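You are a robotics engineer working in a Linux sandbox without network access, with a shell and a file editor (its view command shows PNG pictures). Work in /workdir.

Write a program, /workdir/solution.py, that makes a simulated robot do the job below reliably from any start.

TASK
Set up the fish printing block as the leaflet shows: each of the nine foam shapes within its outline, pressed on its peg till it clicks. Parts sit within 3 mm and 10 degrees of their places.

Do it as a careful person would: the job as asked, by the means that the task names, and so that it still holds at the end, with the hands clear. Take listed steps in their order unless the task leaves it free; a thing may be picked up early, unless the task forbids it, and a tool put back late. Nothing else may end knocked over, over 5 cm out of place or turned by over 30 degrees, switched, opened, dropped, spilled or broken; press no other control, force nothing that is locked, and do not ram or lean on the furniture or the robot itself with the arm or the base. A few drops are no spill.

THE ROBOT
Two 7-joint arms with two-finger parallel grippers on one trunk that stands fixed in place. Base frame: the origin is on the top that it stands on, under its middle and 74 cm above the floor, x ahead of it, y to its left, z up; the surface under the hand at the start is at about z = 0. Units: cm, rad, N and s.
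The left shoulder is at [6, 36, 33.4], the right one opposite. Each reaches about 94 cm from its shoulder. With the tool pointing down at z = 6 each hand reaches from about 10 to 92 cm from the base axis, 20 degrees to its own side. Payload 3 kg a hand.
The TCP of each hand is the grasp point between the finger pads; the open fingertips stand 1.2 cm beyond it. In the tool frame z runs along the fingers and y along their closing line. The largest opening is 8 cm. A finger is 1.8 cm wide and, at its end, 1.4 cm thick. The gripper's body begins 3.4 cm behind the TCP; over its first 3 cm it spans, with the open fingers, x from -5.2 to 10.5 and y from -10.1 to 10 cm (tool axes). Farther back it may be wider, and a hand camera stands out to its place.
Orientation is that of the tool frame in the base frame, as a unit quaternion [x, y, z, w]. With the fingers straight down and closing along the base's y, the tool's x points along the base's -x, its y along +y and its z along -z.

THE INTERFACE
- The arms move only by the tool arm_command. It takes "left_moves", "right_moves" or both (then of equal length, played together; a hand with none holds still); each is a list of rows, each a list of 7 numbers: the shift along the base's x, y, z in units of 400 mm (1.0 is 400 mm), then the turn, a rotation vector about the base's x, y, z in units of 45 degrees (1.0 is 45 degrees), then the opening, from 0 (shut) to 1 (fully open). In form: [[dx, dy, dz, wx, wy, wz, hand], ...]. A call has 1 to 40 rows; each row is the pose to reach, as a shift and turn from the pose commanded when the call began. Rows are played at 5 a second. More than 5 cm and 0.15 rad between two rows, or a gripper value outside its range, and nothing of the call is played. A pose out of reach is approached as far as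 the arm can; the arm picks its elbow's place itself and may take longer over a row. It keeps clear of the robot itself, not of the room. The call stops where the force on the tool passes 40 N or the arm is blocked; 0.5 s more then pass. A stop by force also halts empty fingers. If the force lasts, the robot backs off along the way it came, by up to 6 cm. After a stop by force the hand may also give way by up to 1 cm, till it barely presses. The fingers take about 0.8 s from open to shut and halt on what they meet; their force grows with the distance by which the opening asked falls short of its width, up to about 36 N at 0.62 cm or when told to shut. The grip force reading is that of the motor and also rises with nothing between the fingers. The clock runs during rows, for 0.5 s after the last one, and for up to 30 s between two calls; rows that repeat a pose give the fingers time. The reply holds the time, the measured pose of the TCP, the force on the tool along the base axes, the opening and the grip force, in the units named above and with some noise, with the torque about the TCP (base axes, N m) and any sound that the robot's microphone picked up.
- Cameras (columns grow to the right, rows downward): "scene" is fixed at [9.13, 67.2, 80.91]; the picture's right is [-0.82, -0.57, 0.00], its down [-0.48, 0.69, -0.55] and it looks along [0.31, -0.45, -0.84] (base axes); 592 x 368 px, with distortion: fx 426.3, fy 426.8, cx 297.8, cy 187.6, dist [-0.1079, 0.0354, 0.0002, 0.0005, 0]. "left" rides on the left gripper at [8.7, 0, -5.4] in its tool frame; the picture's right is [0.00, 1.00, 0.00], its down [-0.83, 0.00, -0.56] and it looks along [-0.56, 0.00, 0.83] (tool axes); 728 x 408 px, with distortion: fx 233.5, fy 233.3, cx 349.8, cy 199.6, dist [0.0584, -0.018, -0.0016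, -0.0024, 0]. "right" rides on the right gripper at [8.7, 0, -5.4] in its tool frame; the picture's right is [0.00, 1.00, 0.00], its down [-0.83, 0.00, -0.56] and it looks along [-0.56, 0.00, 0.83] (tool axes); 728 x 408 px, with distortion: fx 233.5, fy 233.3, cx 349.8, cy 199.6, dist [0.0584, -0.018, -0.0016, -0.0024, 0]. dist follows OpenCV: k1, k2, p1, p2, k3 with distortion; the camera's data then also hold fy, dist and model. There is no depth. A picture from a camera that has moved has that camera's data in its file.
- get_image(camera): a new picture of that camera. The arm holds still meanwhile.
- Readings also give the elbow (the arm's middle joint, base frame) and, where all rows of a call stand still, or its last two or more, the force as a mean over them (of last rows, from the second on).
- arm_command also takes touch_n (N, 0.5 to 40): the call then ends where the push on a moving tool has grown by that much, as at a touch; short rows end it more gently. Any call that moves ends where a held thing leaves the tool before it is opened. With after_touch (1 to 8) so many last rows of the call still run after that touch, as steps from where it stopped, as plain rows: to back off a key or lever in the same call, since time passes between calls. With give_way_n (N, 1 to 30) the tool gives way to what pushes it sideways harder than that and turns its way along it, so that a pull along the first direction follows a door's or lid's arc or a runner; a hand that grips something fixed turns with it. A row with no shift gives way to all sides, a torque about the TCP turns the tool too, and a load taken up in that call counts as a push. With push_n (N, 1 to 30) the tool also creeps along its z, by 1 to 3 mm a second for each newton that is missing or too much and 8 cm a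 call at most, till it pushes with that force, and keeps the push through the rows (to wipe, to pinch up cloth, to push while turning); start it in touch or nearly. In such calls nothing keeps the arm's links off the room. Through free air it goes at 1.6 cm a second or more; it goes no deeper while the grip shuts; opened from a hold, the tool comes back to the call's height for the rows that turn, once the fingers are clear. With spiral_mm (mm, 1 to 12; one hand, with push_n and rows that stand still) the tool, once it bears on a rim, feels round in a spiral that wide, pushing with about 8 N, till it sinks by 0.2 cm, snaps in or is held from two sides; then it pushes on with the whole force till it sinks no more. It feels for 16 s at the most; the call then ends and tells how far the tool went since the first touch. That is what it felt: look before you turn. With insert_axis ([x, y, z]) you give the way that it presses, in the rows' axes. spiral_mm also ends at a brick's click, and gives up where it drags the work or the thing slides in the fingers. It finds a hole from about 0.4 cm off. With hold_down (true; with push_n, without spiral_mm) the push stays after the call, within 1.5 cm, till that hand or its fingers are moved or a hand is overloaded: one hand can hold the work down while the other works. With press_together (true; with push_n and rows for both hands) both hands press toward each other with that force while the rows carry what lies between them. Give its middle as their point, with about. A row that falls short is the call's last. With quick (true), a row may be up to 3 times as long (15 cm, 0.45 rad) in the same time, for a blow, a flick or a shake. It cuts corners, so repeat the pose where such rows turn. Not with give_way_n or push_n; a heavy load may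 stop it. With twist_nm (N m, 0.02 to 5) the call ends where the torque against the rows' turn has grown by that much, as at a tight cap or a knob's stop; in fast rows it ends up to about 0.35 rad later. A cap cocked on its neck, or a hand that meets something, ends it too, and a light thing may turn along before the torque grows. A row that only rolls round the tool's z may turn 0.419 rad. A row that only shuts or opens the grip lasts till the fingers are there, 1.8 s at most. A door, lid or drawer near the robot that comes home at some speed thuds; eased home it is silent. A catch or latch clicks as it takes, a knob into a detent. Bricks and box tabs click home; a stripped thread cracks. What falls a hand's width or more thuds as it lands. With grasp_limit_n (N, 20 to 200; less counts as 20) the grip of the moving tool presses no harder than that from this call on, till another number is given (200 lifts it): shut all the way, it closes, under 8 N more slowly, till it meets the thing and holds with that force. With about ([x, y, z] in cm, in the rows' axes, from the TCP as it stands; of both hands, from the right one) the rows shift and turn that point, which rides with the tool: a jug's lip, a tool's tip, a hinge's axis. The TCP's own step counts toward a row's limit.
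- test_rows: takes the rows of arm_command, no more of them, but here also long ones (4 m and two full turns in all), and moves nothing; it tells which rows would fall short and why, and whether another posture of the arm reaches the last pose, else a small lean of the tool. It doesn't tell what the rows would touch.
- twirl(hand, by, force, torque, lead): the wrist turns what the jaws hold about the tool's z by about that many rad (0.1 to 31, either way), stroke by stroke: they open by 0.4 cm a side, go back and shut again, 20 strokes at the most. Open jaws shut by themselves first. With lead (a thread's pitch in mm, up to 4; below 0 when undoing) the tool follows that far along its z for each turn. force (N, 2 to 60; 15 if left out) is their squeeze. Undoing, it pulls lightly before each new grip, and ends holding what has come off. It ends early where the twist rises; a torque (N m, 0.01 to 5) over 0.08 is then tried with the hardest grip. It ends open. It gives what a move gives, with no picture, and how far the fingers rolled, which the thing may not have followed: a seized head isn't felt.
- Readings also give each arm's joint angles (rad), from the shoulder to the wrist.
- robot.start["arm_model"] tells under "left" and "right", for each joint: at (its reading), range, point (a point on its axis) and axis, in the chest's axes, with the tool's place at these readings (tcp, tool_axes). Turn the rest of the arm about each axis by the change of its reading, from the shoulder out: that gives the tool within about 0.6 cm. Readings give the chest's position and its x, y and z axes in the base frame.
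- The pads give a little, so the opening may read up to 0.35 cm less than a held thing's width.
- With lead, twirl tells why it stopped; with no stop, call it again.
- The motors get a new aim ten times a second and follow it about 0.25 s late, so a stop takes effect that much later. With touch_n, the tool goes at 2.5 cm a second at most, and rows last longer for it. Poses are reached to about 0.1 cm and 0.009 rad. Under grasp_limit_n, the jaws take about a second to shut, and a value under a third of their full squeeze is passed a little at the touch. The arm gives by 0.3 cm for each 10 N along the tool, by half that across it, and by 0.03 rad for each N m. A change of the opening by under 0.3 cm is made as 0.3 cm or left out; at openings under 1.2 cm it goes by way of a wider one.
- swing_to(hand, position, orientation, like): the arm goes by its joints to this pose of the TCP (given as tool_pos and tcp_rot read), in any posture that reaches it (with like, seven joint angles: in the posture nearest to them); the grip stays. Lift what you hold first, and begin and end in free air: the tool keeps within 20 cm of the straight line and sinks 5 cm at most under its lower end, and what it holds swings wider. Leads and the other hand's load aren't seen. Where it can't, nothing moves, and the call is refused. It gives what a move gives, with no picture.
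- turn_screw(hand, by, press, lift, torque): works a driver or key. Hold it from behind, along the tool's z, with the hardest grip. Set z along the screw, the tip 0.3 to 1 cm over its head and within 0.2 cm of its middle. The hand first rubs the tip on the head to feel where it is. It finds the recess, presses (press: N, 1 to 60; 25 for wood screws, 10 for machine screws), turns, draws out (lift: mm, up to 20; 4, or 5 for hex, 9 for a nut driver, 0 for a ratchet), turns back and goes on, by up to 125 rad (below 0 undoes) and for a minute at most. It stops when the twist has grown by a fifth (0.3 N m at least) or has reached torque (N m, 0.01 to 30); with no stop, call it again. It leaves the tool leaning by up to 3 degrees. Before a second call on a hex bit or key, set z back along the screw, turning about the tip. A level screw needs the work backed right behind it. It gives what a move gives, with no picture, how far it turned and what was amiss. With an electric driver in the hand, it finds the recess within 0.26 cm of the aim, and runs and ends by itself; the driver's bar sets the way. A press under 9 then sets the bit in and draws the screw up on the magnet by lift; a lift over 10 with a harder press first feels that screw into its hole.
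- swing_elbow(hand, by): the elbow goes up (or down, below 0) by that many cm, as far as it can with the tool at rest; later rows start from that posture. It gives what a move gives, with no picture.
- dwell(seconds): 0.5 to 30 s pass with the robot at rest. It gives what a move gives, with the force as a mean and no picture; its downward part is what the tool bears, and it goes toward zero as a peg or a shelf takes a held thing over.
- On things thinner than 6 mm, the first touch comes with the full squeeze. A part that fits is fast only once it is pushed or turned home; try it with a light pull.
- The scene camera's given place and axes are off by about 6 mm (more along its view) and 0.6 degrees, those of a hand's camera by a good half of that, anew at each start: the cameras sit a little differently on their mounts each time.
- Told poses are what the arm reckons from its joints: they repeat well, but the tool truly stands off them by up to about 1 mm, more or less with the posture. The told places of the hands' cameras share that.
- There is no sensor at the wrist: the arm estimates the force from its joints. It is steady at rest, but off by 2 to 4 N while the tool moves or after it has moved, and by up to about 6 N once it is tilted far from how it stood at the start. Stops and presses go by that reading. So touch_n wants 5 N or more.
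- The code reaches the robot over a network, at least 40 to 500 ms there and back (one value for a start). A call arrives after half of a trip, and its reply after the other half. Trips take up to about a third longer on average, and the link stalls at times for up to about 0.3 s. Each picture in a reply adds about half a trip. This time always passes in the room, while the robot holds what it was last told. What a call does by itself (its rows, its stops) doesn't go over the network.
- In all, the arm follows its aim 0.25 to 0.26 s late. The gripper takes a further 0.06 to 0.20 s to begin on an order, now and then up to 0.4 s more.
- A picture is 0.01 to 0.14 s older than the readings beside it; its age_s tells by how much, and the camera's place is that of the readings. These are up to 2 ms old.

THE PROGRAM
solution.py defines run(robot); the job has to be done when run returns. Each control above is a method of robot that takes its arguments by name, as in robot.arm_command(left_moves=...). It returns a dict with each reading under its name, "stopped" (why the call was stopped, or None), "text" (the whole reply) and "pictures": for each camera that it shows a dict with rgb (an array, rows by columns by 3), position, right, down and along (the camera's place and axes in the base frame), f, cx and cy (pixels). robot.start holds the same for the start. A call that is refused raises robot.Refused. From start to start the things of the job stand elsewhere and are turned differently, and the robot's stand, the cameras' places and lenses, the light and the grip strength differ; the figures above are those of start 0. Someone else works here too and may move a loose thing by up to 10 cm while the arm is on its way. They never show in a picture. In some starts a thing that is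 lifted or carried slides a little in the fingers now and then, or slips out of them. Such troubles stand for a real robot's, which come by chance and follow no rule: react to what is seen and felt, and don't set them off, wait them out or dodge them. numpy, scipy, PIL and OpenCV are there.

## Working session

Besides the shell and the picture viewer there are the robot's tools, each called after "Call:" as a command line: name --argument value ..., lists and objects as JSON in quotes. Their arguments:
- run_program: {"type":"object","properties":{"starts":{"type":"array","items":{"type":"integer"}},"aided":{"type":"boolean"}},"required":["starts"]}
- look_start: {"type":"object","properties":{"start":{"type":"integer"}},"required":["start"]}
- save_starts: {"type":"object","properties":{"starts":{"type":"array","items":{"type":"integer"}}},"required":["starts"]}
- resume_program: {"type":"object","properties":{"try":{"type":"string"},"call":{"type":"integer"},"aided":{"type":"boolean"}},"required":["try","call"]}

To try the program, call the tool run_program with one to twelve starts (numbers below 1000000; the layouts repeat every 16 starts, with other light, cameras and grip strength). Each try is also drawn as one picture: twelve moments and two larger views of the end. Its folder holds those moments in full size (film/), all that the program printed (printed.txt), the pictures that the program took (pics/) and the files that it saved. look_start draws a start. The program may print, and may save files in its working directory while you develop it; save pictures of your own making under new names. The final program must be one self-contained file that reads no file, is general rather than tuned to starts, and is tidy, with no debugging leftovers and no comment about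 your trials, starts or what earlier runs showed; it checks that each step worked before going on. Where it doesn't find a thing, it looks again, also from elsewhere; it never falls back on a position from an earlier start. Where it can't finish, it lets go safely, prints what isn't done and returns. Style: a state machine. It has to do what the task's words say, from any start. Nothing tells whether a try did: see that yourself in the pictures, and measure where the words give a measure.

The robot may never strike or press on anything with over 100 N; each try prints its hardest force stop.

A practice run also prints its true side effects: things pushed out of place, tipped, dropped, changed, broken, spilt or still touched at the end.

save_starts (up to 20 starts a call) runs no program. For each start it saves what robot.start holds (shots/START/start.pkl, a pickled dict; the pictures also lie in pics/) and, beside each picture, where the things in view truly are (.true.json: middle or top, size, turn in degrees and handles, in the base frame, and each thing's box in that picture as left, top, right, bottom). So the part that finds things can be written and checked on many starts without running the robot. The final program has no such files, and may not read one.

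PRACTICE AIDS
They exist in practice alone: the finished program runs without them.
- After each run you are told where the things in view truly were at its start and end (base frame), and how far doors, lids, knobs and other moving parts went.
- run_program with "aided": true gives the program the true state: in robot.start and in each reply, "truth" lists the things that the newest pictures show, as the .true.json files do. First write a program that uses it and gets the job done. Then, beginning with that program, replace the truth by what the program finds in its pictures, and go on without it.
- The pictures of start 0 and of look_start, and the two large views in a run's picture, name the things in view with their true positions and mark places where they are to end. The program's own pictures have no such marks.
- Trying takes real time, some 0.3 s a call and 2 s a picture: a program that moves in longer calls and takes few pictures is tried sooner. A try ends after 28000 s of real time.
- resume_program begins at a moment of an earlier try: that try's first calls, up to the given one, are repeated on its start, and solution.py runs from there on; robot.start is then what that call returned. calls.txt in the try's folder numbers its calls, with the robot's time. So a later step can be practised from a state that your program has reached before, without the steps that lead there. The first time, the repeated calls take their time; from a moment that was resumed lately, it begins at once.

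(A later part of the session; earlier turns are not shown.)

```bash
cd /workdir; ls; ls dev; wc -l dev/p*.py; cat solution.py; cat dev/build.sh; cat dev/p1_model.py
```

```text
dev
pics
runs
shots
solution.py
start0
__pycache__
ba.pkl
ba.py
build.sh
cam0.py
col.py
ex.py
exlib.py
he.py
main.py
mosaic.py
p1_model.py
p2_vision.py
p3_arm.py
p4_plan.py
p5_job.py
peg.py
rec.py
show.py
t1.py
t2.py
t3.py
t4.py
t5.py
t6.py
t7.py
t8.py
t9.py
  217 dev/p1_model.py
  331 dev/p2_vision.py
  243 dev/p3_arm.py
  291 dev/p4_plan.py
  369 dev/p5_job.py
   20 dev/peg.py
 1471 total
import sys; sys.path.insert(0, '/workdir/dev')
import main
from rec import Rec
def run(robot):
    robot=Rec(robot,False)
    try: main.run(robot)
    finally: robot.save()
cd /workdir/dev; cat p[0-9]_*.py > main.py
"""Sets up the fish printing block: nine foam shapes, each pressed on its peg in the leaflet's order.

Units are cm, rad and N. A pose is a 4 x 4 matrix. The frame of a shape has its origin under the
middle of its socket and the axes that the block has once the shape is in place.
"""
from dataclasses import dataclass

import cv2
import numpy as np
from scipy.ndimage import gaussian_filter1d
from scipy.spatial.transform import Rotation

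# ---------------------------------------------------------------------------------------------
# Geometry
# ---------------------------------------------------------------------------------------------


def flat_pose(x=0.0, y=0.0, z=0.0, yaw=0.0):
    c, s = np.cos(yaw), np.sin(yaw)
    return np.array([[c, -s, 0, x], [s, c, 0, y], [0, 0, 1, z], [0, 0, 0, 1.0]])


def twist_pose(twist):
    """The pose of a shift (first three numbers) and a rotation vector (last three)."""
    pose = np.eye(4)
    pose[:3, :3] = cv2.Rodrigues(np.array(twist[3:], float))[0]
    pose[:3, 3] = twist[:3]
    return pose


def turn_of(matrix):
    return Rotation.from_matrix(matrix[:3, :3]).as_rotvec()


def inverse(pose):
    result = np.eye(4)
    result[:3, :3] = pose[:3, :3].T
    result[:3, 3] = -pose[:3, :3].T @ pose[:3, 3]
    return result


def carry(pose, points):
    return np.asarray(points, float) @ pose[:3, :3].T + pose[:3, 3]


def raised(pose, height):
    return flat_pose(z=height) @ pose


def yaw_of(pose):
    return np.arctan2(pose[1, 0], pose[0, 0])


def tilt_of(pose):
    return np.arccos(np.clip(pose[2, 2], -1, 1))


def poses_agree(first, second, shift, turn):
    between = inverse(first) @ second
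    return np.linalg.norm(between[:3, 3]) < shift and np.linalg.norm(turn_of(between)) < turn


def wrap(angle, period=2 * np.pi):
    return (angle + period / 2) % period - period / 2


def at_height(points, z):
    points = np.asarray(points, float)
    return np.concatenate([points, np.full(points.shape[:-1] + (1,), z)], axis=-1)


def unit(vectors):
    return vectors / np.maximum(np.linalg.norm(vectors, axis=-1, keepdims=True), 1e-9)


def rectangle(x0, x1, y0, y1):
    return np.array([(x0, y0), (x1, y0), (x1, y1), (x0, y1)], float)


def circle(x, y, radius, corners=24):
    angles = np.arange(corners) * 2 * np.pi / corners
    return np.c_[x + radius * np.cos(angles), y + radius * np.sin(angles)]


def outward_normals(polygon):
    along = unit(np.roll(polygon, -1, axis=0) - polygon)
    return np.c_[along[:, 1], -along[:, 0]]


def grown(polygon, margin):
    after = outward_normals(polygon)
    before = np.roll(after, 1, axis=0)
    return polygon + margin * (before + after) / (1 + (before * after).sum(1))[:, None]


def polygon_distance(polygon, points):
    """How far points lie outside a convex, anticlockwise polygon (below 0: inside)."""
    normals = outward_normals(polygon)
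    return (points[..., :2] @ normals.T - (normals * polygon).sum(1)).max(-1)


def polygon_gap(first, second):
    """How far apart two convex, anticlockwise polygons are at the least (below 0: they overlap)."""
    def beyond(polygon, points):
        normals = outward_normals(polygon)
        return ((points @ normals.T).min(0) - (normals * polygon).sum(1)).max()

    return max(beyond(first, second), beyond(second, first))


def footprint(pose, polygon):
    return carry(pose, at_height(polygon, 0.0))[:, :2]


def edge_samples(polygon, spacing, inset):
    """Points along a polygon, kept off its corners, with the outward normal at each."""
    points, normals = [], []
    ends = np.roll(polygon, -1, axis=0)
    for start, end, normal in zip(polygon, ends, outward_normals(polygon)):
        length = np.linalg.norm(end - start)
        free = min(inset / length, 0.25)
        count = max(1, int(round(length * (1 - 2 * free) / spacing)))
        share = free + (1 - 2 * free) * (np.arange(count) + 0.5) / count
        points.append(start + share[:, None] * (end - start))
        normals.append(np.tile(normal, (count, 1)))
    return np.vstack(points), np.vstack(normals)


def solve(residuals, start, spread, noise, rounds=4):
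    """Robust Gauss-Newton. Each unknown has a prior about 0 with the given spread (0: fixed)."""
    x = np.array(start, float)
    spread = np.asarray(spread, float)
    free = np.flatnonzero(spread > 0)
    for _ in range(rounds):
        r = residuals(x)
        jacobian = np.array([(residuals(x + 1e-4 * np.eye(len(x))[i]) - r) / 1e-4 for i in free]).T
        scale = max(noise, 1.5 * np.median(np.abs(r)))
        weights = 1 / (1 + (r / (2 * scale)) ** 2) / scale ** 2
        prior = 1 / spread[free] ** 2
        normal = jacobian.T @ (weights[:, None] * jacobian) + np.diag(prior)
        x[free] -= np.linalg.solve(normal, jacobian.T @ (weights * r) + prior * x[free])
    return x


# ---------------------------------------------------------------------------------------------
# The printing set
# ---------------------------------------------------------------------------------------------

BOARD = rectangle(-13.5, 13.5, -8.5, 8.5)
BOARD_HEIGHT = 2.6
PEG_WIDTH, PEG_HEIGHT = 0.9, 0.8
THICKNESS = 1.7
SEAM_HEIGHT, TOP_INSET = 1.2, 0.06
LEAFLET_WIDTH, LEAFLET_DEPTH, LEAFLET_HEIGHT, LEAFLET_LEAN = 42.0, 19.3, 26.5, 0.5


@dataclass(eq=False)
class Shape:
    """A foam shape. Its tint is (log R/G, log B/G) against the table's."""
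    name: str
    outline: np.ndarray
    period: float
    tint: tuple
    grips: list

    def __post_init__(self):
        self.corners = np.vstack([at_height(self.outline, 0.0), at_height(self.outline, SEAM_HEIGHT),
                                  at_height(grown(self.outline, -TOP_INSET), THICKNESS)])
        self.radius = np.linalg.norm(self.outline, axis=1).max()
        self.turns = np.arange(0, 2 * np.pi - 0.01, self.period or np.pi / 9)

    def turned_like(self, pose, other):
        """Of the poses in which the shape looks the same, the one nearest to another."""
        difference = wrap(yaw_of(other) - yaw_of(pose))
        return pose @ flat_pose(yaw=difference - wrap(difference, self.period) if self.period else difference)


@dataclass(eq=False)
class Place:
    """An outline on the block, with its peg."""
    shape: Shape
    peg: tuple

    def __post_init__(self):
        self.pose = flat_pose(*self.peg)
        self.outline = self.shape.outline + self.peg


def body_slice(x0, x1, peg):
    """A slice of the fish's body, whose back and belly are parabolas."""
    x = np.linspace(x0, x1, 4)
    half = 2.8 * (1 - (x / 9) ** 2)
    return np.vstack([np.c_[x, -half], np.c_[x, half][::-1]]) - (peg, 0)


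def parallelogram(length, height, shear):
    return np.array([(-length - shear, -height), (length - shear, -height),
                     (length + shear, height), (-length + shear, height)]) / 2


# A grip is (direction of the closing line in degrees, shift of the fingers across that line).
FULL, HALF = 2 * np.pi, np.pi
HEAD = Shape("head", body_slice(-8.4, -4.9, -6.2), FULL, (0.61, -0.60), [(0, 0.0), (90, -0.9)])
TAIL = Shape("tail", np.array([(-2.1, -1.2), (2.1, -2.7), (2.1, 2.7), (-2.1, 1.2)]), FULL, (0.22, 1.0),
             [(0, 0.0), (90, -1.7)])
YELLOW = Shape("yellow stripe", body_slice(-4.4, -1.7, -3.05), FULL, (-0.06, -1.24), [(90, -0.95), (0, 0.0)])
RED = Shape("red stripe", body_slice(-1.2, 1.2, 0.0), HALF, (1.0, 0.17), [(90, 0.0), (0, 0.0)])
GREEN = Shape("green stripe", body_slice(1.7, 5.6, 3.65), FULL, (-0.98, -0.46), [(90, 1.35), (0, 0.0)])
SMALL_FIN = Shape("small fin", parallelogram(2.8, 2.4, -1.2), HALF, (0.28, 0.43), [(26.6, -0.45), (90, 0.0)])
LARGE_FIN = Shape("large fin", parallelogram(4.6, 2.6, 1.4), HALF, (-1.17, 0.22), [(-28.3, 0.65), (90, 0.0)])
BUBBLE = Shape("bubble", circle(0, 0, 1.3), 0.0, (-0.72, 0.84), [(0, 0.0)])
SHAPES = [HEAD, TAIL, YELLOW, RED, GREEN, SMALL_FIN, LARGE_FIN, BUBBLE]

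# In the order of the leaflet's steps.
PLACES = [Place(HEAD, (-6.2, 0.0)), Place(TAIL, (8.2, 0.0)), Place(YELLOW, (-3.05, 0.0)), Place(RED, (0.0, 0.0)),
          Place(GREEN, (3.65, 0.0)), Place(SMALL_FIN, (0.4, -4.6)), Place(LARGE_FIN, (0.4, 4.7)),
          Place(BUBBLE, (-11.0, 3.1)), Place(BUBBLE, (-7.8, 5.8))]
```

```bash
cd /workdir; cat dev/p2_vision.py
```

```text
# ---------------------------------------------------------------------------------------------
# Seeing
# ---------------------------------------------------------------------------------------------

PLAIN_TINTS = [(0.0, 0.0), (0.0, -0.15), (0.08, -0.3), (-0.24, 0.22), (-0.33, 0.33), (0.0, 0.15), (0.12, -0.08)]
WORK_AREA = (0.0, 80.0, -70.0, 70.0)
PLAN_CELL = 0.4


class View:
    """A picture with its camera. The mount corrects the camera's told pose."""

    def __init__(self, picture, mount=np.eye(4), table_tint=None):
        self.rgb = np.asarray(picture["rgb"], np.float32)
        left, _, right = np.linalg.svd(np.array([picture["right"], picture["down"], picture["along"]]).T)
        self.told = np.eye(4)
        self.told[:3, :3], self.told[:3, 3] = left @ right, picture["position"]
        self.pose = self.told @ mount
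        self.focal = np.array([picture["f"], picture.get("fy", picture["f"])])
        self.centre = np.array([picture["cx"], picture["cy"]])
        self.distortion = np.array(picture.get("dist", np.zeros(5)), float)
        self.size = np.array(self.rgb.shape[1::-1])
        self.grey = np.log(self.rgb[..., :2].mean(2) + 5)
        smooth = np.log(cv2.GaussianBlur(self.rgb, (0, 0), 0.7) + 3)
        self.tint = smooth[..., [0, 2]] - smooth[..., [1]]
        self.table_tint = self.measure_table_tint() if table_tint is None else table_tint
        self.tint -= np.float32(self.table_tint)
        tints = np.float32([shape.tint for shape in SHAPES] + PLAIN_TINTS)
        self.labels = (self.tint @ tints.T - (tints ** 2).sum(1) / 2).argmax(2)

    @property
    def eye(self):
        return self.pose[:3, 3]

    def project(self, points, pose=None):
        local = carry(inverse(self.pose if pose is None else pose), points)
        depth = np.maximum(local[..., 2], 0.2)
        x, y = local[..., 0] / depth, local[..., 1] / depth
        k1, k2, p1, p2, k3 = self.distortion
        r2 = np.minimum(x * x + y * y, 3.6)
        gain = 1 + r2 * (k1 + r2 * (k2 + r2 * k3))
        return np.stack([x * gain + 2 * p1 * x * y + p2 * (r2 + 2 * x * x),
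                         y * gain + 2 * p2 * x * y + p1 * (r2 + 2 * y * y)], -1) * self.focal + self.centre

    def on_plane(self, pixel, z):
        matrix = np.array([[self.focal[0], 0, self.centre[0]], [0, self.focal[1], self.centre[1]], [0, 0, 1]])
        x, y = cv2.undistortPoints(np.array([[pixel]], float), matrix, self.distortion).ravel()
        ray = self.pose[:3, :3] @ (x, y, 1)
        return self.eye + ray * (z - self.eye[2]) / min(ray[2], -1e-3)

    def shows(self, pixels, border=3):
        return ((pixels >= border) & (pixels <= self.size - 1 - border)).all(-1)

    def scale_at(self, point):
        """Pixels for each cm at that point."""
        return self.focal[0] / max(carry(inverse(self.pose), point)[2], 1.0)

    @staticmethod
    def sample(image, pixels, method=cv2.INTER_LINEAR):
        grid = np.float32(pixels).reshape(len(pixels), -1, 2)
        values = cv2.remap(image, grid, None, method, borderMode=cv2.BORDER_REPLICATE)
        return values.reshape(pixels.shape[:-1] + image.shape[2:])

    def plan_of(self, image, z, cell):
        """The image redrawn over the work area at height z (rows along y, columns along x)."""
        x0, x1, y0, y1 = WORK_AREA
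        grid = np.stack(np.meshgrid(np.arange(x0, x1, cell), np.arange(y0, y1, cell)), -1)
        pixels = self.project(at_height(grid, z))
        return self.sample(image, pixels), self.shows(pixels)

    def measure_table_tint(self):
        tint, shown = self.plan_of(self.tint, 0.0, 1.0)
        tint = tint[shown]
        warmth = tint[:, 0] - tint[:, 1]
        return np.median(tint[warmth > 0.6 * np.percentile(warmth, 75)], axis=0)

    def profiles(self, image, pixels, normals, offsets):
        """The image along each normal, as a mean over three lines side by side."""
        sideways = normals[:, ::-1] * (1, -1)
        line = pixels[:, None] + offsets[None, :, None] * normals[:, None]
        return sum(self.sample(image, line + step * sideways[:, None], cv2.INTER_CUBIC) for step in (-1, 0, 1)) / 3

    def project_edges(self, points, tangents, outward):
        """Pixels of points on edges, with the edges' outward normals in the picture."""
        pixels = self.project(points)
        along = unit(self.project(points + 0.02 * tangents) - pixels)
        normals = along[:, ::-1] * (1, -1)
        signs = np.sign(((self.project(points + 0.02 * outward) - pixels) * normals).sum(1))
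        return pixels, normals * np.where(signs == 0, 1, signs)[:, None]


PROFILE_STEP = 0.25


def strongest(response, offsets, reach):
    """Offset and height of each row's peak within reach; the height is 0 where it has none."""
    inside = np.abs(offsets) <= reach + PROFILE_STEP
    response, offsets = response[:, inside], offsets[inside]
    best = response.argmax(1)
    index = np.clip(best, 1, len(offsets) - 2)
    before, peak, after = (response[np.arange(len(best)), index + k] for k in (-1, 0, 1))
    shift = np.clip(0.5 * (before - after) / np.minimum(before - 2 * peak + after, -1e-9), -1, 1)
    return offsets[index] + PROFILE_STEP * shift, np.where(best == index, peak, 0.0)


def profile_offsets(reach):
    return np.arange(-reach - 3.5, reach + 3.51, PROFILE_STEP)


def best_template(plan, inner, outers, yaws, span=WORK_AREA[:2]):
    """The score and the flat pose at which a plan is highest at the inner points against each set of outer ones."""
    first, last = (int((x - WORK_AREA[0]) / PLAN_CELL) for x in span)

    def means(points, yaw):
        cells = np.round(points @ flat_pose(yaw=yaw)[:2, :2].T / PLAN_CELL).astype(int)
        half = np.abs(cells).max(0)
        kernel = np.zeros(2 * half[::-1] + 1, np.float32)
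        np.add.at(kernel, tuple((cells + half).T[::-1]), 1 / len(points))
        return cv2.filter2D(np.float32(plan), -1, kernel, borderType=cv2.BORDER_REPLICATE)[:, first:last]

    best = (-np.inf, None)
    for yaw in yaws:
        against = np.array([means(outer, yaw) for outer in outers])
        _, score, _, (column, row) = cv2.minMaxLoc(means(inner, yaw) - (against.max(0) + against.mean(0)) / 2)
        if score > best[0]:
            best = (score, flat_pose(WORK_AREA[0] + (first + column) * PLAN_CELL, WORK_AREA[2] + row * PLAN_CELL, 0, yaw))
    return best


def find_block(view):
    """The block's rough pose, but for a half turn: a rectangle more yellow than the table."""
    balanced = view.rgb * np.float32(np.exp([0.24 - view.table_tint[0], 0, -0.22 - view.table_tint[1]]))
    yellow = cv2.GaussianBlur(balanced[..., :2].mean(2) - balanced[..., 2], (0, 0), 1.0)
    plan, shown = view.plan_of(yellow, 0.0, 1.0)
    wood = np.clip(np.log(np.maximum(yellow, 1) / max(np.median(plan[shown]), 1)), -0.4, 0.9)
    wood[view.labels < len(SHAPES)] = 0
    plan, shown = view.plan_of(wood, BOARD_HEIGHT, PLAN_CELL)
    points, normals = edge_samples(BOARD, 0.4, 1.0)
    inner, outer = (np.vstack([points + normals * depth * side for depth in (0.6, 1.0, 1.5)]) for side in (-1, 1))
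    score, pose = best_template(plan * shown, inner, [outer], np.radians(np.arange(0, 180, 2.5)))
    return raised(pose, BOARD_HEIGHT) if score > 0.3 else None


def find_leaflet(views):
    """The pose of the leaflet's front edge (x points into it): a white strip with table before and beside it."""
    plans = []
    for view in views:
        white = np.clip((view.tint[..., 1] - view.tint[..., 0] - 0.1) / 0.25, 0, 1)
        white[view.labels < len(SHAPES)] = 0
        plan, shown = view.plan_of(white, 0.0, PLAN_CELL)
        plans.append((plan * shown, shown))
    total, count = np.sum(plans, axis=0)
    plan = total / np.maximum(count, 1)
    depths, along = (0.3, 0.7, 1.1), np.arange(0.2, LEAFLET_WIDTH, 0.4) - LEAFLET_WIDTH / 2
    strip = np.array([(x, y) for x in depths for y in along])
    beside = np.array([(x, LEAFLET_WIDTH / 2 + y) for x in depths for y in np.arange(0.3, 4, 0.4)])
    score, pose = best_template(plan, strip, [strip * (-1, 1), beside, beside * (1, -1)],
                                np.radians(np.arange(-40, 41, 1.5)), (30.0, 68.0))
    return pose if score > 0.4 else None


class BlockMarks:
    """What can be seen of the block: the outlines that are still free, and its rim."""

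    def __init__(self, covered=()):
        lines = [edge_samples(place.outline, 0.25, 0.0) for place in PLACES if place not in covered]
        rim = edge_samples(BOARD - 0.07 * np.sign(BOARD), 1.0, 0.6)
        self.points = at_height(np.vstack([points for points, _ in lines] + [rim[0]]), 0.0)
        self.outward = at_height(np.vstack([normals for _, normals in lines] + [rim[1]]), 0.0)
        self.on_rim = np.arange(len(self.points)) >= len(self.points) - len(rim[0])
        self.weights = np.where(self.on_rim, 0.4, 1.0)

    def search(self, view, pose, reach, yaw_reach):
        """The pose within reach at which the outlines lie on the darkest lines, with its score."""
        dark = np.clip(cv2.morphologyEx(view.grey, cv2.MORPH_BLACKHAT, np.ones((5, 5))), 0, 0.12)
        dark[view.labels < len(SHAPES)] = 0
        dark = cv2.GaussianBlur(dark, (0, 0), 1.2) - cv2.GaussianBlur(dark, (0, 0), 5.0)
        steps = np.linspace(-reach, reach, 2 * int(np.ceil(reach / 0.12)) + 1)
        shifts = at_height(np.stack(np.meshgrid(steps, steps), -1).reshape(-1, 2), 0.0)
        points = self.points[~self.on_rim][::2]
        best = (-np.inf, pose)
        for yaw in np.linspace(-yaw_reach, yaw_reach, 2 * int(np.ceil(yaw_reach / 0.02)) + 1):
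            turned = pose @ flat_pose(yaw=yaw)
            scores = view.sample(dark, view.project(carry(turned, points) + shifts[:, None])).mean(1)
            if scores.max() > best[0]:
                best = (scores.max(), flat_pose(*shifts[scores.argmax()]) @ turned)
        return best

    def match(self, view, pose, reach):
        """Which marks are in plain sight, which were found, and where, with their normals."""
        outward = self.outward @ pose[:3, :3].T
        pixels, normals = view.project_edges(carry(pose, self.points), np.cross(pose[:3, 2], outward), outward)
        offsets = profile_offsets(reach)
        grey = view.profiles(view.grey, pixels, normals, offsets)
        width = 1.0 / PROFILE_STEP
        ridge = gaussian_filter1d(grey, width, axis=1, order=2, mode="nearest") * width ** 2
        step = -gaussian_filter1d(grey, width, axis=1, order=1, mode="nearest") * width
        shift, strength = strongest(np.where(self.on_rim[:, None], step * 0.3, ridge), offsets, reach)
        sides = pixels[:, None] + np.array([-3.0, 3.0])[:, None] * normals[:, None]
        woody = np.linalg.norm(view.sample(view.tint, sides) - (0.01, -0.12), axis=-1) < 0.24
        clear = woody.all(1) & view.shows(pixels, 6)
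        return clear, clear & (strength > 0.012), pixels + shift[:, None] * normals, normals

    def misfit(self, view, pose, match, camera=None):
        _, found, pixels, normals = match
        off = view.project(carry(pose, self.points[found]), camera) - pixels[found]
        return (off * normals[found]).sum(1) * self.weights[found]

    def track(self, view, pose, spread, reaches=(3.0, 2.0, 1.5)):
        """The block's pose fitted to one picture, or None if its marks do not fit."""
        twist = np.zeros(6)
        for reach in reaches:
            match = self.match(view, pose @ twist_pose(twist), reach)
            if match[1].sum() < 20:
                return None
            twist = solve(lambda x: self.misfit(view, pose @ twist_pose(x), match), twist, spread, 0.25)
        fitted = pose @ twist_pose(twist)
        close = (np.abs(self.misfit(view, fitted, match)) < 0.5).sum()
        return fitted if close >= max(20, 0.6 * match[0].sum()) else None


def calibrate(views, poses, marks):
    """The camera's mount and the block's pose that fit several pictures, with the misfit in pixels."""
    matches = [marks.match(view, pose, 1.5) for view, pose in zip(views, poses)]
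    start = flat_pose(*poses[0][:3, 3], yaw_of(poses[0]))

    def residuals(x):
        mount, block = twist_pose(x[:6]), start @ twist_pose(x[6:])
        return np.concatenate([marks.misfit(view, block, match, view.told @ mount)
                               for view, match in zip(views, matches)])

    spread = [0.06] * 3 + [0.001] * 3 + [1, 1, 1, 0.0003, 0.0003, 0.1]
    x = solve(residuals, np.zeros(12), spread, 0.4, rounds=8)
    return twist_pose(x[:6]), start @ twist_pose(x[6:]), np.median(np.abs(residuals(x)))


COMPASS = circle(0, 0, 1.0, 36)


@dataclass(eq=False)
class Patch:
    """A patch of a shape's colour, with how far it reaches in each direction of the compass."""
    area: float
    middle: np.ndarray
    extents: np.ndarray
    whole: bool


def patches_of(view, shape):
    mask = cv2.morphologyEx(np.uint8(view.labels == SHAPES.index(shape)), cv2.MORPH_OPEN, np.ones((3, 3), np.uint8))
    mask = cv2.morphologyEx(mask, cv2.MORPH_CLOSE, np.ones((3, 3), np.uint8))
    patches = []
    for contour in cv2.findContours(mask, cv2.RETR_EXTERNAL, cv2.CHAIN_APPROX_NONE)[0]:
        points = contour[:, 0].astype(float)
        area = cv2.contourArea(contour)
        if area >= 20:
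            extents = (points @ COMPASS.T).max(0) + 0.4
            patches.append(Patch(area, points.mean(0), extents, bool(view.shows(points, 1).all())))
    return patches


def silhouette_misfit(view, shape, pose, patch):
    return (view.project(carry(pose, shape.corners)) @ COMPASS.T).max(0) - patch.extents


def silhouette_error(view, shape, pose, patch):
    """How badly the shape's silhouette misses the patch: under 1, it fits."""
    misfit, scale = silhouette_misfit(view, shape, pose, patch), view.scale_at(pose[:3, 3])
    return max(np.std(misfit) / (0.9 + 0.05 * scale), abs(np.mean(misfit)) / (2.5 + 0.1 * scale))


def fit_lying(view, shape, patch, z):
    """The pose of a shape lying flat at height z that fits a patch best."""
    x, y, _ = view.on_plane(patch.middle, z + THICKNESS / 2)
    starts = []
    for yaw in np.arange(0, max(shape.period, 0.1), np.pi / 18):
        pose = flat_pose(x, y, z, yaw)
        misfit = silhouette_misfit(view, shape, pose, patch)
        starts.append((np.std(misfit - COMPASS @ (2 * COMPASS.T @ misfit / len(COMPASS))), yaw))
    costs = np.array([cost for cost, _ in starts])
    minima = sorted(start for start, before, after in zip(starts, np.roll(costs, 1), np.roll(costs, -1))
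                    if start[0] <= min(before, after))
    poses = []
    for _, yaw in minima[:3]:
        start = flat_pose(x, y, z, yaw)
        twist = solve(lambda t: silhouette_misfit(view, shape, start @ twist_pose(t), patch), np.zeros(6),
                      [3, 3, 0, 0, 0, 0.5 * bool(shape.period)], 1.0, rounds=3)
        poses.append(start @ twist_pose(twist))
    return min(poses, key=lambda pose: np.std(silhouette_misfit(view, shape, pose, patch)))


def match_edges(view, shape, pose, reach):
    """Finds the shape's edges: its points on them, their pixels and normals, and the share found."""
    points, outward = edge_samples(shape.outline, 0.2, 0.15)
    eye = carry(inverse(pose), view.eye)
    facing = (unit(eye - at_height(points, THICKNESS / 2)) * at_height(outward, 0.0)).sum(1)
    side_width = facing * THICKNESS * view.scale_at(pose[:3, 3])
    wide = side_width > 4.0
    top = wide | (facing < -0.1)
    local = np.vstack([at_height((points - TOP_INSET * outward)[top], THICKNESS), at_height(points[wide], 0.0)])
    outward = at_height(np.vstack([outward[top], outward[wide]]), 0.0) @ pose[:3, :3].T
    crease = np.r_[wide[top], np.zeros(wide.sum(), bool)]
    pixels, normals = view.project_edges(carry(pose, local), np.cross(pose[:3, 2], outward), outward)
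    offsets = profile_offsets(reach)
    colours = view.profiles(view.rgb, pixels, normals, offsets)
    margin = int(1.5 / PROFILE_STEP)
    inside, outside = colours[:, :2 * margin].mean(1), colours[:, -2 * margin:].mean(1)
    slope = gaussian_filter1d(colours, 0.8 / PROFILE_STEP, axis=1, order=1, mode="nearest") / PROFILE_STEP
    shift, strength = strongest((slope * unit(outside - inside)[:, None]).sum(2), offsets, reach)
    found_pixels = pixels + shift[:, None] * normals
    own = np.float32(view.labels == SHAPES.index(shape))
    within, beyond = (view.sample(own, found_pixels + side * normals) > 0.5 for side in (-2.5, 3.0))
    found = within & (beyond == crease) & (strength > 1.5) & view.shows(pixels)
    return local[found], found_pixels[found], normals[found], len(local)


def fit_edges(view, shape, prior, spread, start=np.zeros(6)):
    """Refines a pose on the shape's edges. Gives the pose and the share of the edges that fit it."""
    x = np.r_[start, 0.0]
    spread = np.r_[np.multiply(spread, [1, 1, 1, 1, 1, bool(shape.period)]), 0.5]
    for reach in (3.0, 2.0, 1.5):
        local, pixels, normals, count = match_edges(view, shape, prior @ twist_pose(x[:6]), reach)
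        if len(local) < 12:
            return prior @ twist_pose(x[:6]), 0.0

        def residuals(t):
            return ((view.project(carry(prior @ twist_pose(t[:6]), local)) - pixels) * normals).sum(1) + t[6]

        x = solve(residuals, x, spread, 0.4, rounds=3)
    return prior @ twist_pose(x[:6]), (np.abs(residuals(x)) < 1.0).sum() / count
```

```bash
cd /workdir; cat dev/p3_arm.py
```

```text
# ---------------------------------------------------------------------------------------------
# The arms
# ---------------------------------------------------------------------------------------------

DOWN = np.diag([-1.0, 1.0, -1.0, 1.0])
CAMERA_IN_TOOL = np.array([8.7, 0.0, -5.4])
CAMERA_TILT = np.radians(34.2)
FULL_OPENING = 8.0
FINGER_WIDTH, FINGER_THICKNESS, FINGER_REACH = 1.8, 1.4, 1.2

# A link's ball: the joint that it starts from, its shift along each joint's axis, its radius.
LINK_BALLS = np.array([
    (0, 33, 0, 0, 0, 0, 0, 0, 9.0), (0, 26, 0, 0, 0, 0, 0, 0, 7.5), (0, 19, 0, 0, 0, 0, 0, 0, 6.5),
    (0, 11, 0, 0, 0, 0, 0, 0, 6.5), (0, 0, 7, 0, 0, 0, 0, 0, 6.0), (0, 0, 0, 0, 0, 0, 0, 0, 6.0),
    (0, 0, -7, 0, 0, 0, 0, 0, 6.0), (0, 0, 0, -11, 0, 0, 0, 0, 6.5), (0, 0, 0, -21, 0, 0, 0, 0, 6.5),
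    (3, 0, 0, 0, 6, 0, 0, 0, 7.0), (3, 0, 0, 0, -6, 0, 0, 0, 7.0), (4, 0, 0, 0, 0, 28, 0, 0, 7.0),
    (4, 0, 0, 0, 0, 18, 0, 0, 7.5), (4, 0, 0, 0, 0, 9, 7, 0, 5.0), (4, 0, 0, 0, 0, 9, -7, 0, 5.0),
    (4, 0, 0, 0, 0, 0, 8, 0, 5.0), (4, 0, 0, 0, 0, 0, -8, 0, 5.0), (4, 0, 0, 0, 0, 0, 0, 0, 6.0),
    (6, 0, 0, 0, 0, 0, 0, 14, 5.5), (6, 0, 0, 0, 0, 0, 0, 8, 5.5), (6, 0, 0, 0, 0, 0, 0, 2, 5.0)])
# A ball of the hand: its middle in the tool frame, its radius. The last one holds the fingertips and their load.
HAND_BALLS = np.array([(x, y, -5.0, 1.6) for x in (-1.0, 1.0) for y in (-9.0, 9.0)]
                      + [(x, y, -5.2, 1.8) for x in (-1.5, 1.5) for y in (-4.5, 0.0, 4.5)]
                      + [(0, -8.0, -8.0, 2.8), (0, 8.0, -8.0, 2.8), (-3.5, 0, -7.5, 2.0), (8.9, 0, -6.0, 2.6),
                         (5.5, 0, -12.0, 3.2), (-5.0, 0, -12.0, 3.0), (0, 0, -1.5, 3.6)])
RADII = np.r_[LINK_BALLS[:, -1], HAND_BALLS[:, -1]]
UPPER_ARM, LOWER_ARM, WRIST_AND_HAND = slice(0, 9), slice(9, None), slice(17, None)


def tool_pose(position, yaw=0.0, tilt=0.0):
    """The tool pointing down, with its camera tilted toward the vertical, then turned by yaw."""
    return flat_pose(*position, yaw) @ twist_pose([0, 0, 0, 0, tilt, 0]) @ DOWN


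def viewing_pose(target, distance, yaw=0.0, tilt=CAMERA_TILT):
    """The tool pose at which the hand camera looks straight at the target."""
    offset = CAMERA_IN_TOOL + distance * np.array([-np.sin(CAMERA_TILT), 0, np.cos(CAMERA_TILT)])
    return tool_pose(target, yaw, tilt) @ flat_pose(*-offset)


def rotations(axis, angles):
    x, y, z = axis
    cross = np.array([[0, -z, y], [z, 0, -x], [-y, x, 0]])
    return np.eye(3) + np.multiply.outer(np.sin(angles), cross) + np.multiply.outer(1 - np.cos(angles), cross @ cross)


def turned(matrices, vectors):
    return (matrices @ np.asarray(vectors)[..., None])[..., 0]


def angle_about(axis, start, end):
    """The turn about an axis that brings one vector toward another."""
    return np.arctan2(np.cross(start, end) @ axis, (start * end).sum(-1) - (start @ axis) * (end @ axis))


def angles_about_two(first, second, start, end, branch):
    """Turns about two crossing axes (the second one acts first) from one vector to another, and if they exist."""
    cosine, across = first @ second, np.cross(first, second)
    a = (end @ first - cosine * (start @ second)) / (1 - cosine ** 2)
    b = (start @ second - cosine * (end @ first)) / (1 - cosine ** 2)
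    square = ((start * start).sum(-1) - a * a - b * b - 2 * a * b * cosine) / (across @ across)
    between = (a[:, None] * first + b[:, None] * second
               + (branch * np.sqrt(np.maximum(square, 0)))[:, None] * across)
    return angle_about(first, between, end), angle_about(second, start, between), square > -1e-3


class Chain:
    """An arm's kinematics: three axes meet at the shoulder, the fifth and sixth at the wrist."""

    ROOM = np.array([0.15, 0.15, 0.15, 0.06, 0.15, 0.12, 0.2])
    ROLLS = np.r_[0.0, np.outer(np.r_[0.05, 0.12, np.arange(0.25, 3.1, 0.2)], (1, -1)).ravel()]

    def __init__(self, model, chest):
        self.zero = np.array(model["at"], float)
        self.low, self.high = np.array(model["range"], float).T
        self.points = np.array(model["point"], float) + chest
        self.axes = unit(np.array(model["axis"], float))
        self.tool = flat_pose(*(np.array(model["tcp"]) + chest))
        self.tool[:3, :3] = Rotation.from_matrix(np.array(model["tool_axes"]).T).as_matrix()
        self.shoulder, self.wrist = self.points[0], self.points[4]

    def forward(self, joints):
        """The tool's pose, and a point and the axis of each joint, for a posture or an array of them."""
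        pose = np.tile(np.eye(4), joints.shape[:-1] + (1, 1))
        rotation, shift = pose[..., :3, :3], pose[..., :3, 3]
        points, axes = np.empty((2,) + joints.shape + (3,))
        for i, (point, axis) in enumerate(zip(self.points, self.axes)):
            points[..., i, :], axes[..., i, :] = rotation @ point + shift, rotation @ axis
            rotation[:] = rotation @ rotations(axis, joints[..., i] - self.zero[i])
            shift[:] = points[..., i, :] - rotation @ point
        return pose @ self.tool, points, axes

    def balls(self, joints):
        """The middles of the balls that enclose the arm."""
        pose, points, axes = self.forward(joints)
        links = points[..., LINK_BALLS[:, 0].astype(int), :] - np.sign(self.axes[0, 2]) * LINK_BALLS[:, 1:8] @ axes
        hand = HAND_BALLS[:, :3] @ pose[..., :3, :3].swapaxes(-1, -2) + pose[..., None, :3, 3]
        return np.concatenate([links, hand], axis=-2)

    def leeway(self, joints):
        """How near a joint comes to its limit, as a share of the room that it should keep."""
        return (np.minimum(joints - self.low, self.high - joints) / self.ROOM).min(-1)

    def follow(self, joints, target):
        """The posture in which a short straight move to the target ends, or None."""
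        joints = np.array(joints, float)
        for _ in range(25):
            pose, points, axes = self.forward(joints)
            error = np.r_[(target[:3, 3] - pose[:3, 3]) / 30, turn_of(target @ inverse(pose))]
            if np.abs(error).max() < 2e-3:
                return joints if self.leeway(joints) > 0.5 else None
            jacobian = np.hstack([np.cross(axes, pose[:3, 3] - points) / 30, axes]).T
            step = jacobian.T @ np.linalg.solve(jacobian @ jacobian.T + 1e-3 * np.eye(6), error)
            joints += step * min(1.0, 0.15 / np.abs(step).max())
        return None

    def awkwardness(self, joints):
        """0 for an upright arm with room in all joints."""
        tight = np.maximum(2.5 - np.minimum(joints - self.low, self.high - joints) / self.ROOM, 0)
        stretch = np.maximum(1.0 - joints[..., 3], 0)
        return 0.8 * joints[..., 2] ** 2 + 0.25 * joints[..., 4] ** 2 + 0.25 * (tight ** 2).sum(-1) + 4 * stretch ** 2

    def postures(self, target):
        """The postures that reach a pose, the least awkward first."""
        axes, shoulder, wrist = self.axes, self.shoulder, self.wrist
        offset, reference = target[:3, 3] - shoulder, self.points[6] - wrist
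        swivel = np.arctan2(offset[1], offset[0]) - np.arctan2(reference[1], reference[0])
        plain_roll = (yaw_of(target) - yaw_of(self.tool) - swivel) * np.sign(axes[6, 2])
        roll = np.tile(plain_roll + self.ROLLS, 4)
        wrist_branch, shoulder_branch = np.repeat([(1, 1), (1, -1), (-1, 1), (-1, -1)], len(self.ROLLS), axis=0).T
        whole = target @ inverse(self.tool)
        unroll = rotations(axes[6], -roll)
        rotation = whole[:3, :3] @ unroll
        span = carry(whole, self.points[6] + turned(unroll, wrist - self.points[6])) - shoulder

        fore, upper = wrist - self.points[3], shoulder - self.points[3]
        cosine = (fore @ fore + upper @ upper - (span * span).sum(1)) / (2 * np.linalg.norm(fore) * np.linalg.norm(upper))
        bend = angle_about(axes[3], fore, upper) - np.arccos(np.clip(cosine, -1, 1))
        seen = turned(rotations(axes[3], -bend), upper) - fore
        fifth, sixth, exists = angles_about_two(axes[4], axes[5], turned(rotation.transpose(0, 2, 1), -span), seen,
                                                wrist_branch)
        rest = rotation @ (rotations(axes[3], bend) @ rotations(axes[4], fifth)
                           @ rotations(axes[5], sixth)).transpose(0, 2, 1)
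        first, second, _ = angles_about_two(axes[0], axes[1], np.tile(axes[2], (len(roll), 1)), rest @ axes[2],
                                            shoulder_branch)
        last = (rotations(axes[0], first) @ rotations(axes[1], second)).transpose(0, 2, 1) @ rest
        third = angle_about(axes[2], axes[1], last @ axes[1])

        middle = (self.low + self.high) / 2
        joints = middle + wrap(self.zero + np.c_[first, second, third, bend, fifth, sixth, roll] - middle)
        joints = joints[exists & (np.abs(cosine) < 0.995) & (self.leeway(joints) >= 1) & (np.abs(joints[:, 2]) < 1.7)]
        return joints[np.argsort(self.awkwardness(joints))]


class Setback(Exception):
    """A step did not go as it should."""


class Link:
    """The robot with its latest readings."""

    def __init__(self, robot):
        self.robot = robot
        self.readings = dict(robot.start)

    def call(self, control, **arguments):
        try:
            reply = getattr(self.robot, control)(**arguments)
        except self.robot.Refused as refusal:
            raise Setback(f"{control} was refused: {refusal}") from refusal
        self.readings.update(reply)
        return reply


class Arm:
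    def __init__(self, link, side):
        self.link, self.side = link, side
        self.chain = Chain(link.readings["arm_model"][side], np.array(link.readings["chest position"]))
        self.outward = np.sign(self.chain.shoulder[1])
        self.rest = self.chain.postures(tool_pose((39, 51 * self.outward, 50)))[0]
        self.asked_opening = FULL_OPENING
        self.mount = np.eye(4)
        self.table_tint = None
        self.level = 0.0
        self.unreached = []

    def reading(self, name):
        return np.array(self.link.readings[f"{self.side}_{name}"], float)

    @property
    def pose(self):
        pose = flat_pose(*self.reading("tool_pos"))
        pose[:3, :3] = Rotation.from_quat(self.reading("tcp_rot")).as_matrix()
        return pose

    @property
    def joints(self):
        return self.reading("joint angles")

    @property
    def opening(self):
        return float(self.reading("opening"))

    @property
    def push(self):
        return self.reading("ft_force")[2]

    def is_at(self, tool, shift=0.5, turn=0.04):
        return poses_agree(self.pose, tool, shift, turn)

    def balks_at(self, tool):
        """Whether the arm has already failed to come to much the same pose."""
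        return any(poses_agree(tool, pose, 1.5, 0.2) for pose in self.unreached)

    def look(self):
        return View(self.link.call("get_image", camera=self.side)["pictures"][self.side], self.mount, self.table_tint)

    def play(self, twists, **options):
        grip = float(np.clip(self.asked_opening / FULL_OPENING, 0, 1))
        rows = [(twist[:3] / 40).tolist() + (twist[3:] / (np.pi / 4)).tolist() + [grip] for twist in twists]
        return self.link.call("arm_command", **{f"{self.side}_moves": rows}, **options)

    def twist_to(self, tool):
        return np.r_[tool[:3, 3] - self.pose[:3, 3], turn_of(tool @ inverse(self.pose))]

    def move(self, tool, step=3.0, **options):
        """Goes to a pose along a straight line, in rows of the given length."""
        twist = self.twist_to(tool)
        count = max(np.linalg.norm(twist[:3]) / step, np.linalg.norm(twist[3:]) / 0.12, 1)
        count = min(int(np.ceil(count)), 40)
        return self.play(np.linspace(0, twist, count + 1)[1:], **options)

    def rise_to(self, z):
        return self.move(raised(self.pose, max(z - self.pose[2, 3], 0)), step=2.0)

    def set_opening(self, opening):
        self.asked_opening = opening
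        return self.play(np.zeros((2, 6)))

    def swing(self, joints):
        tool = self.chain.forward(joints)[0]
        return self.link.call("swing_to", hand=self.side, position=tool[:3, 3].tolist(), like=joints.tolist(),
                              orientation=Rotation.from_matrix(tool[:3, :3]).as_quat().tolist())
```

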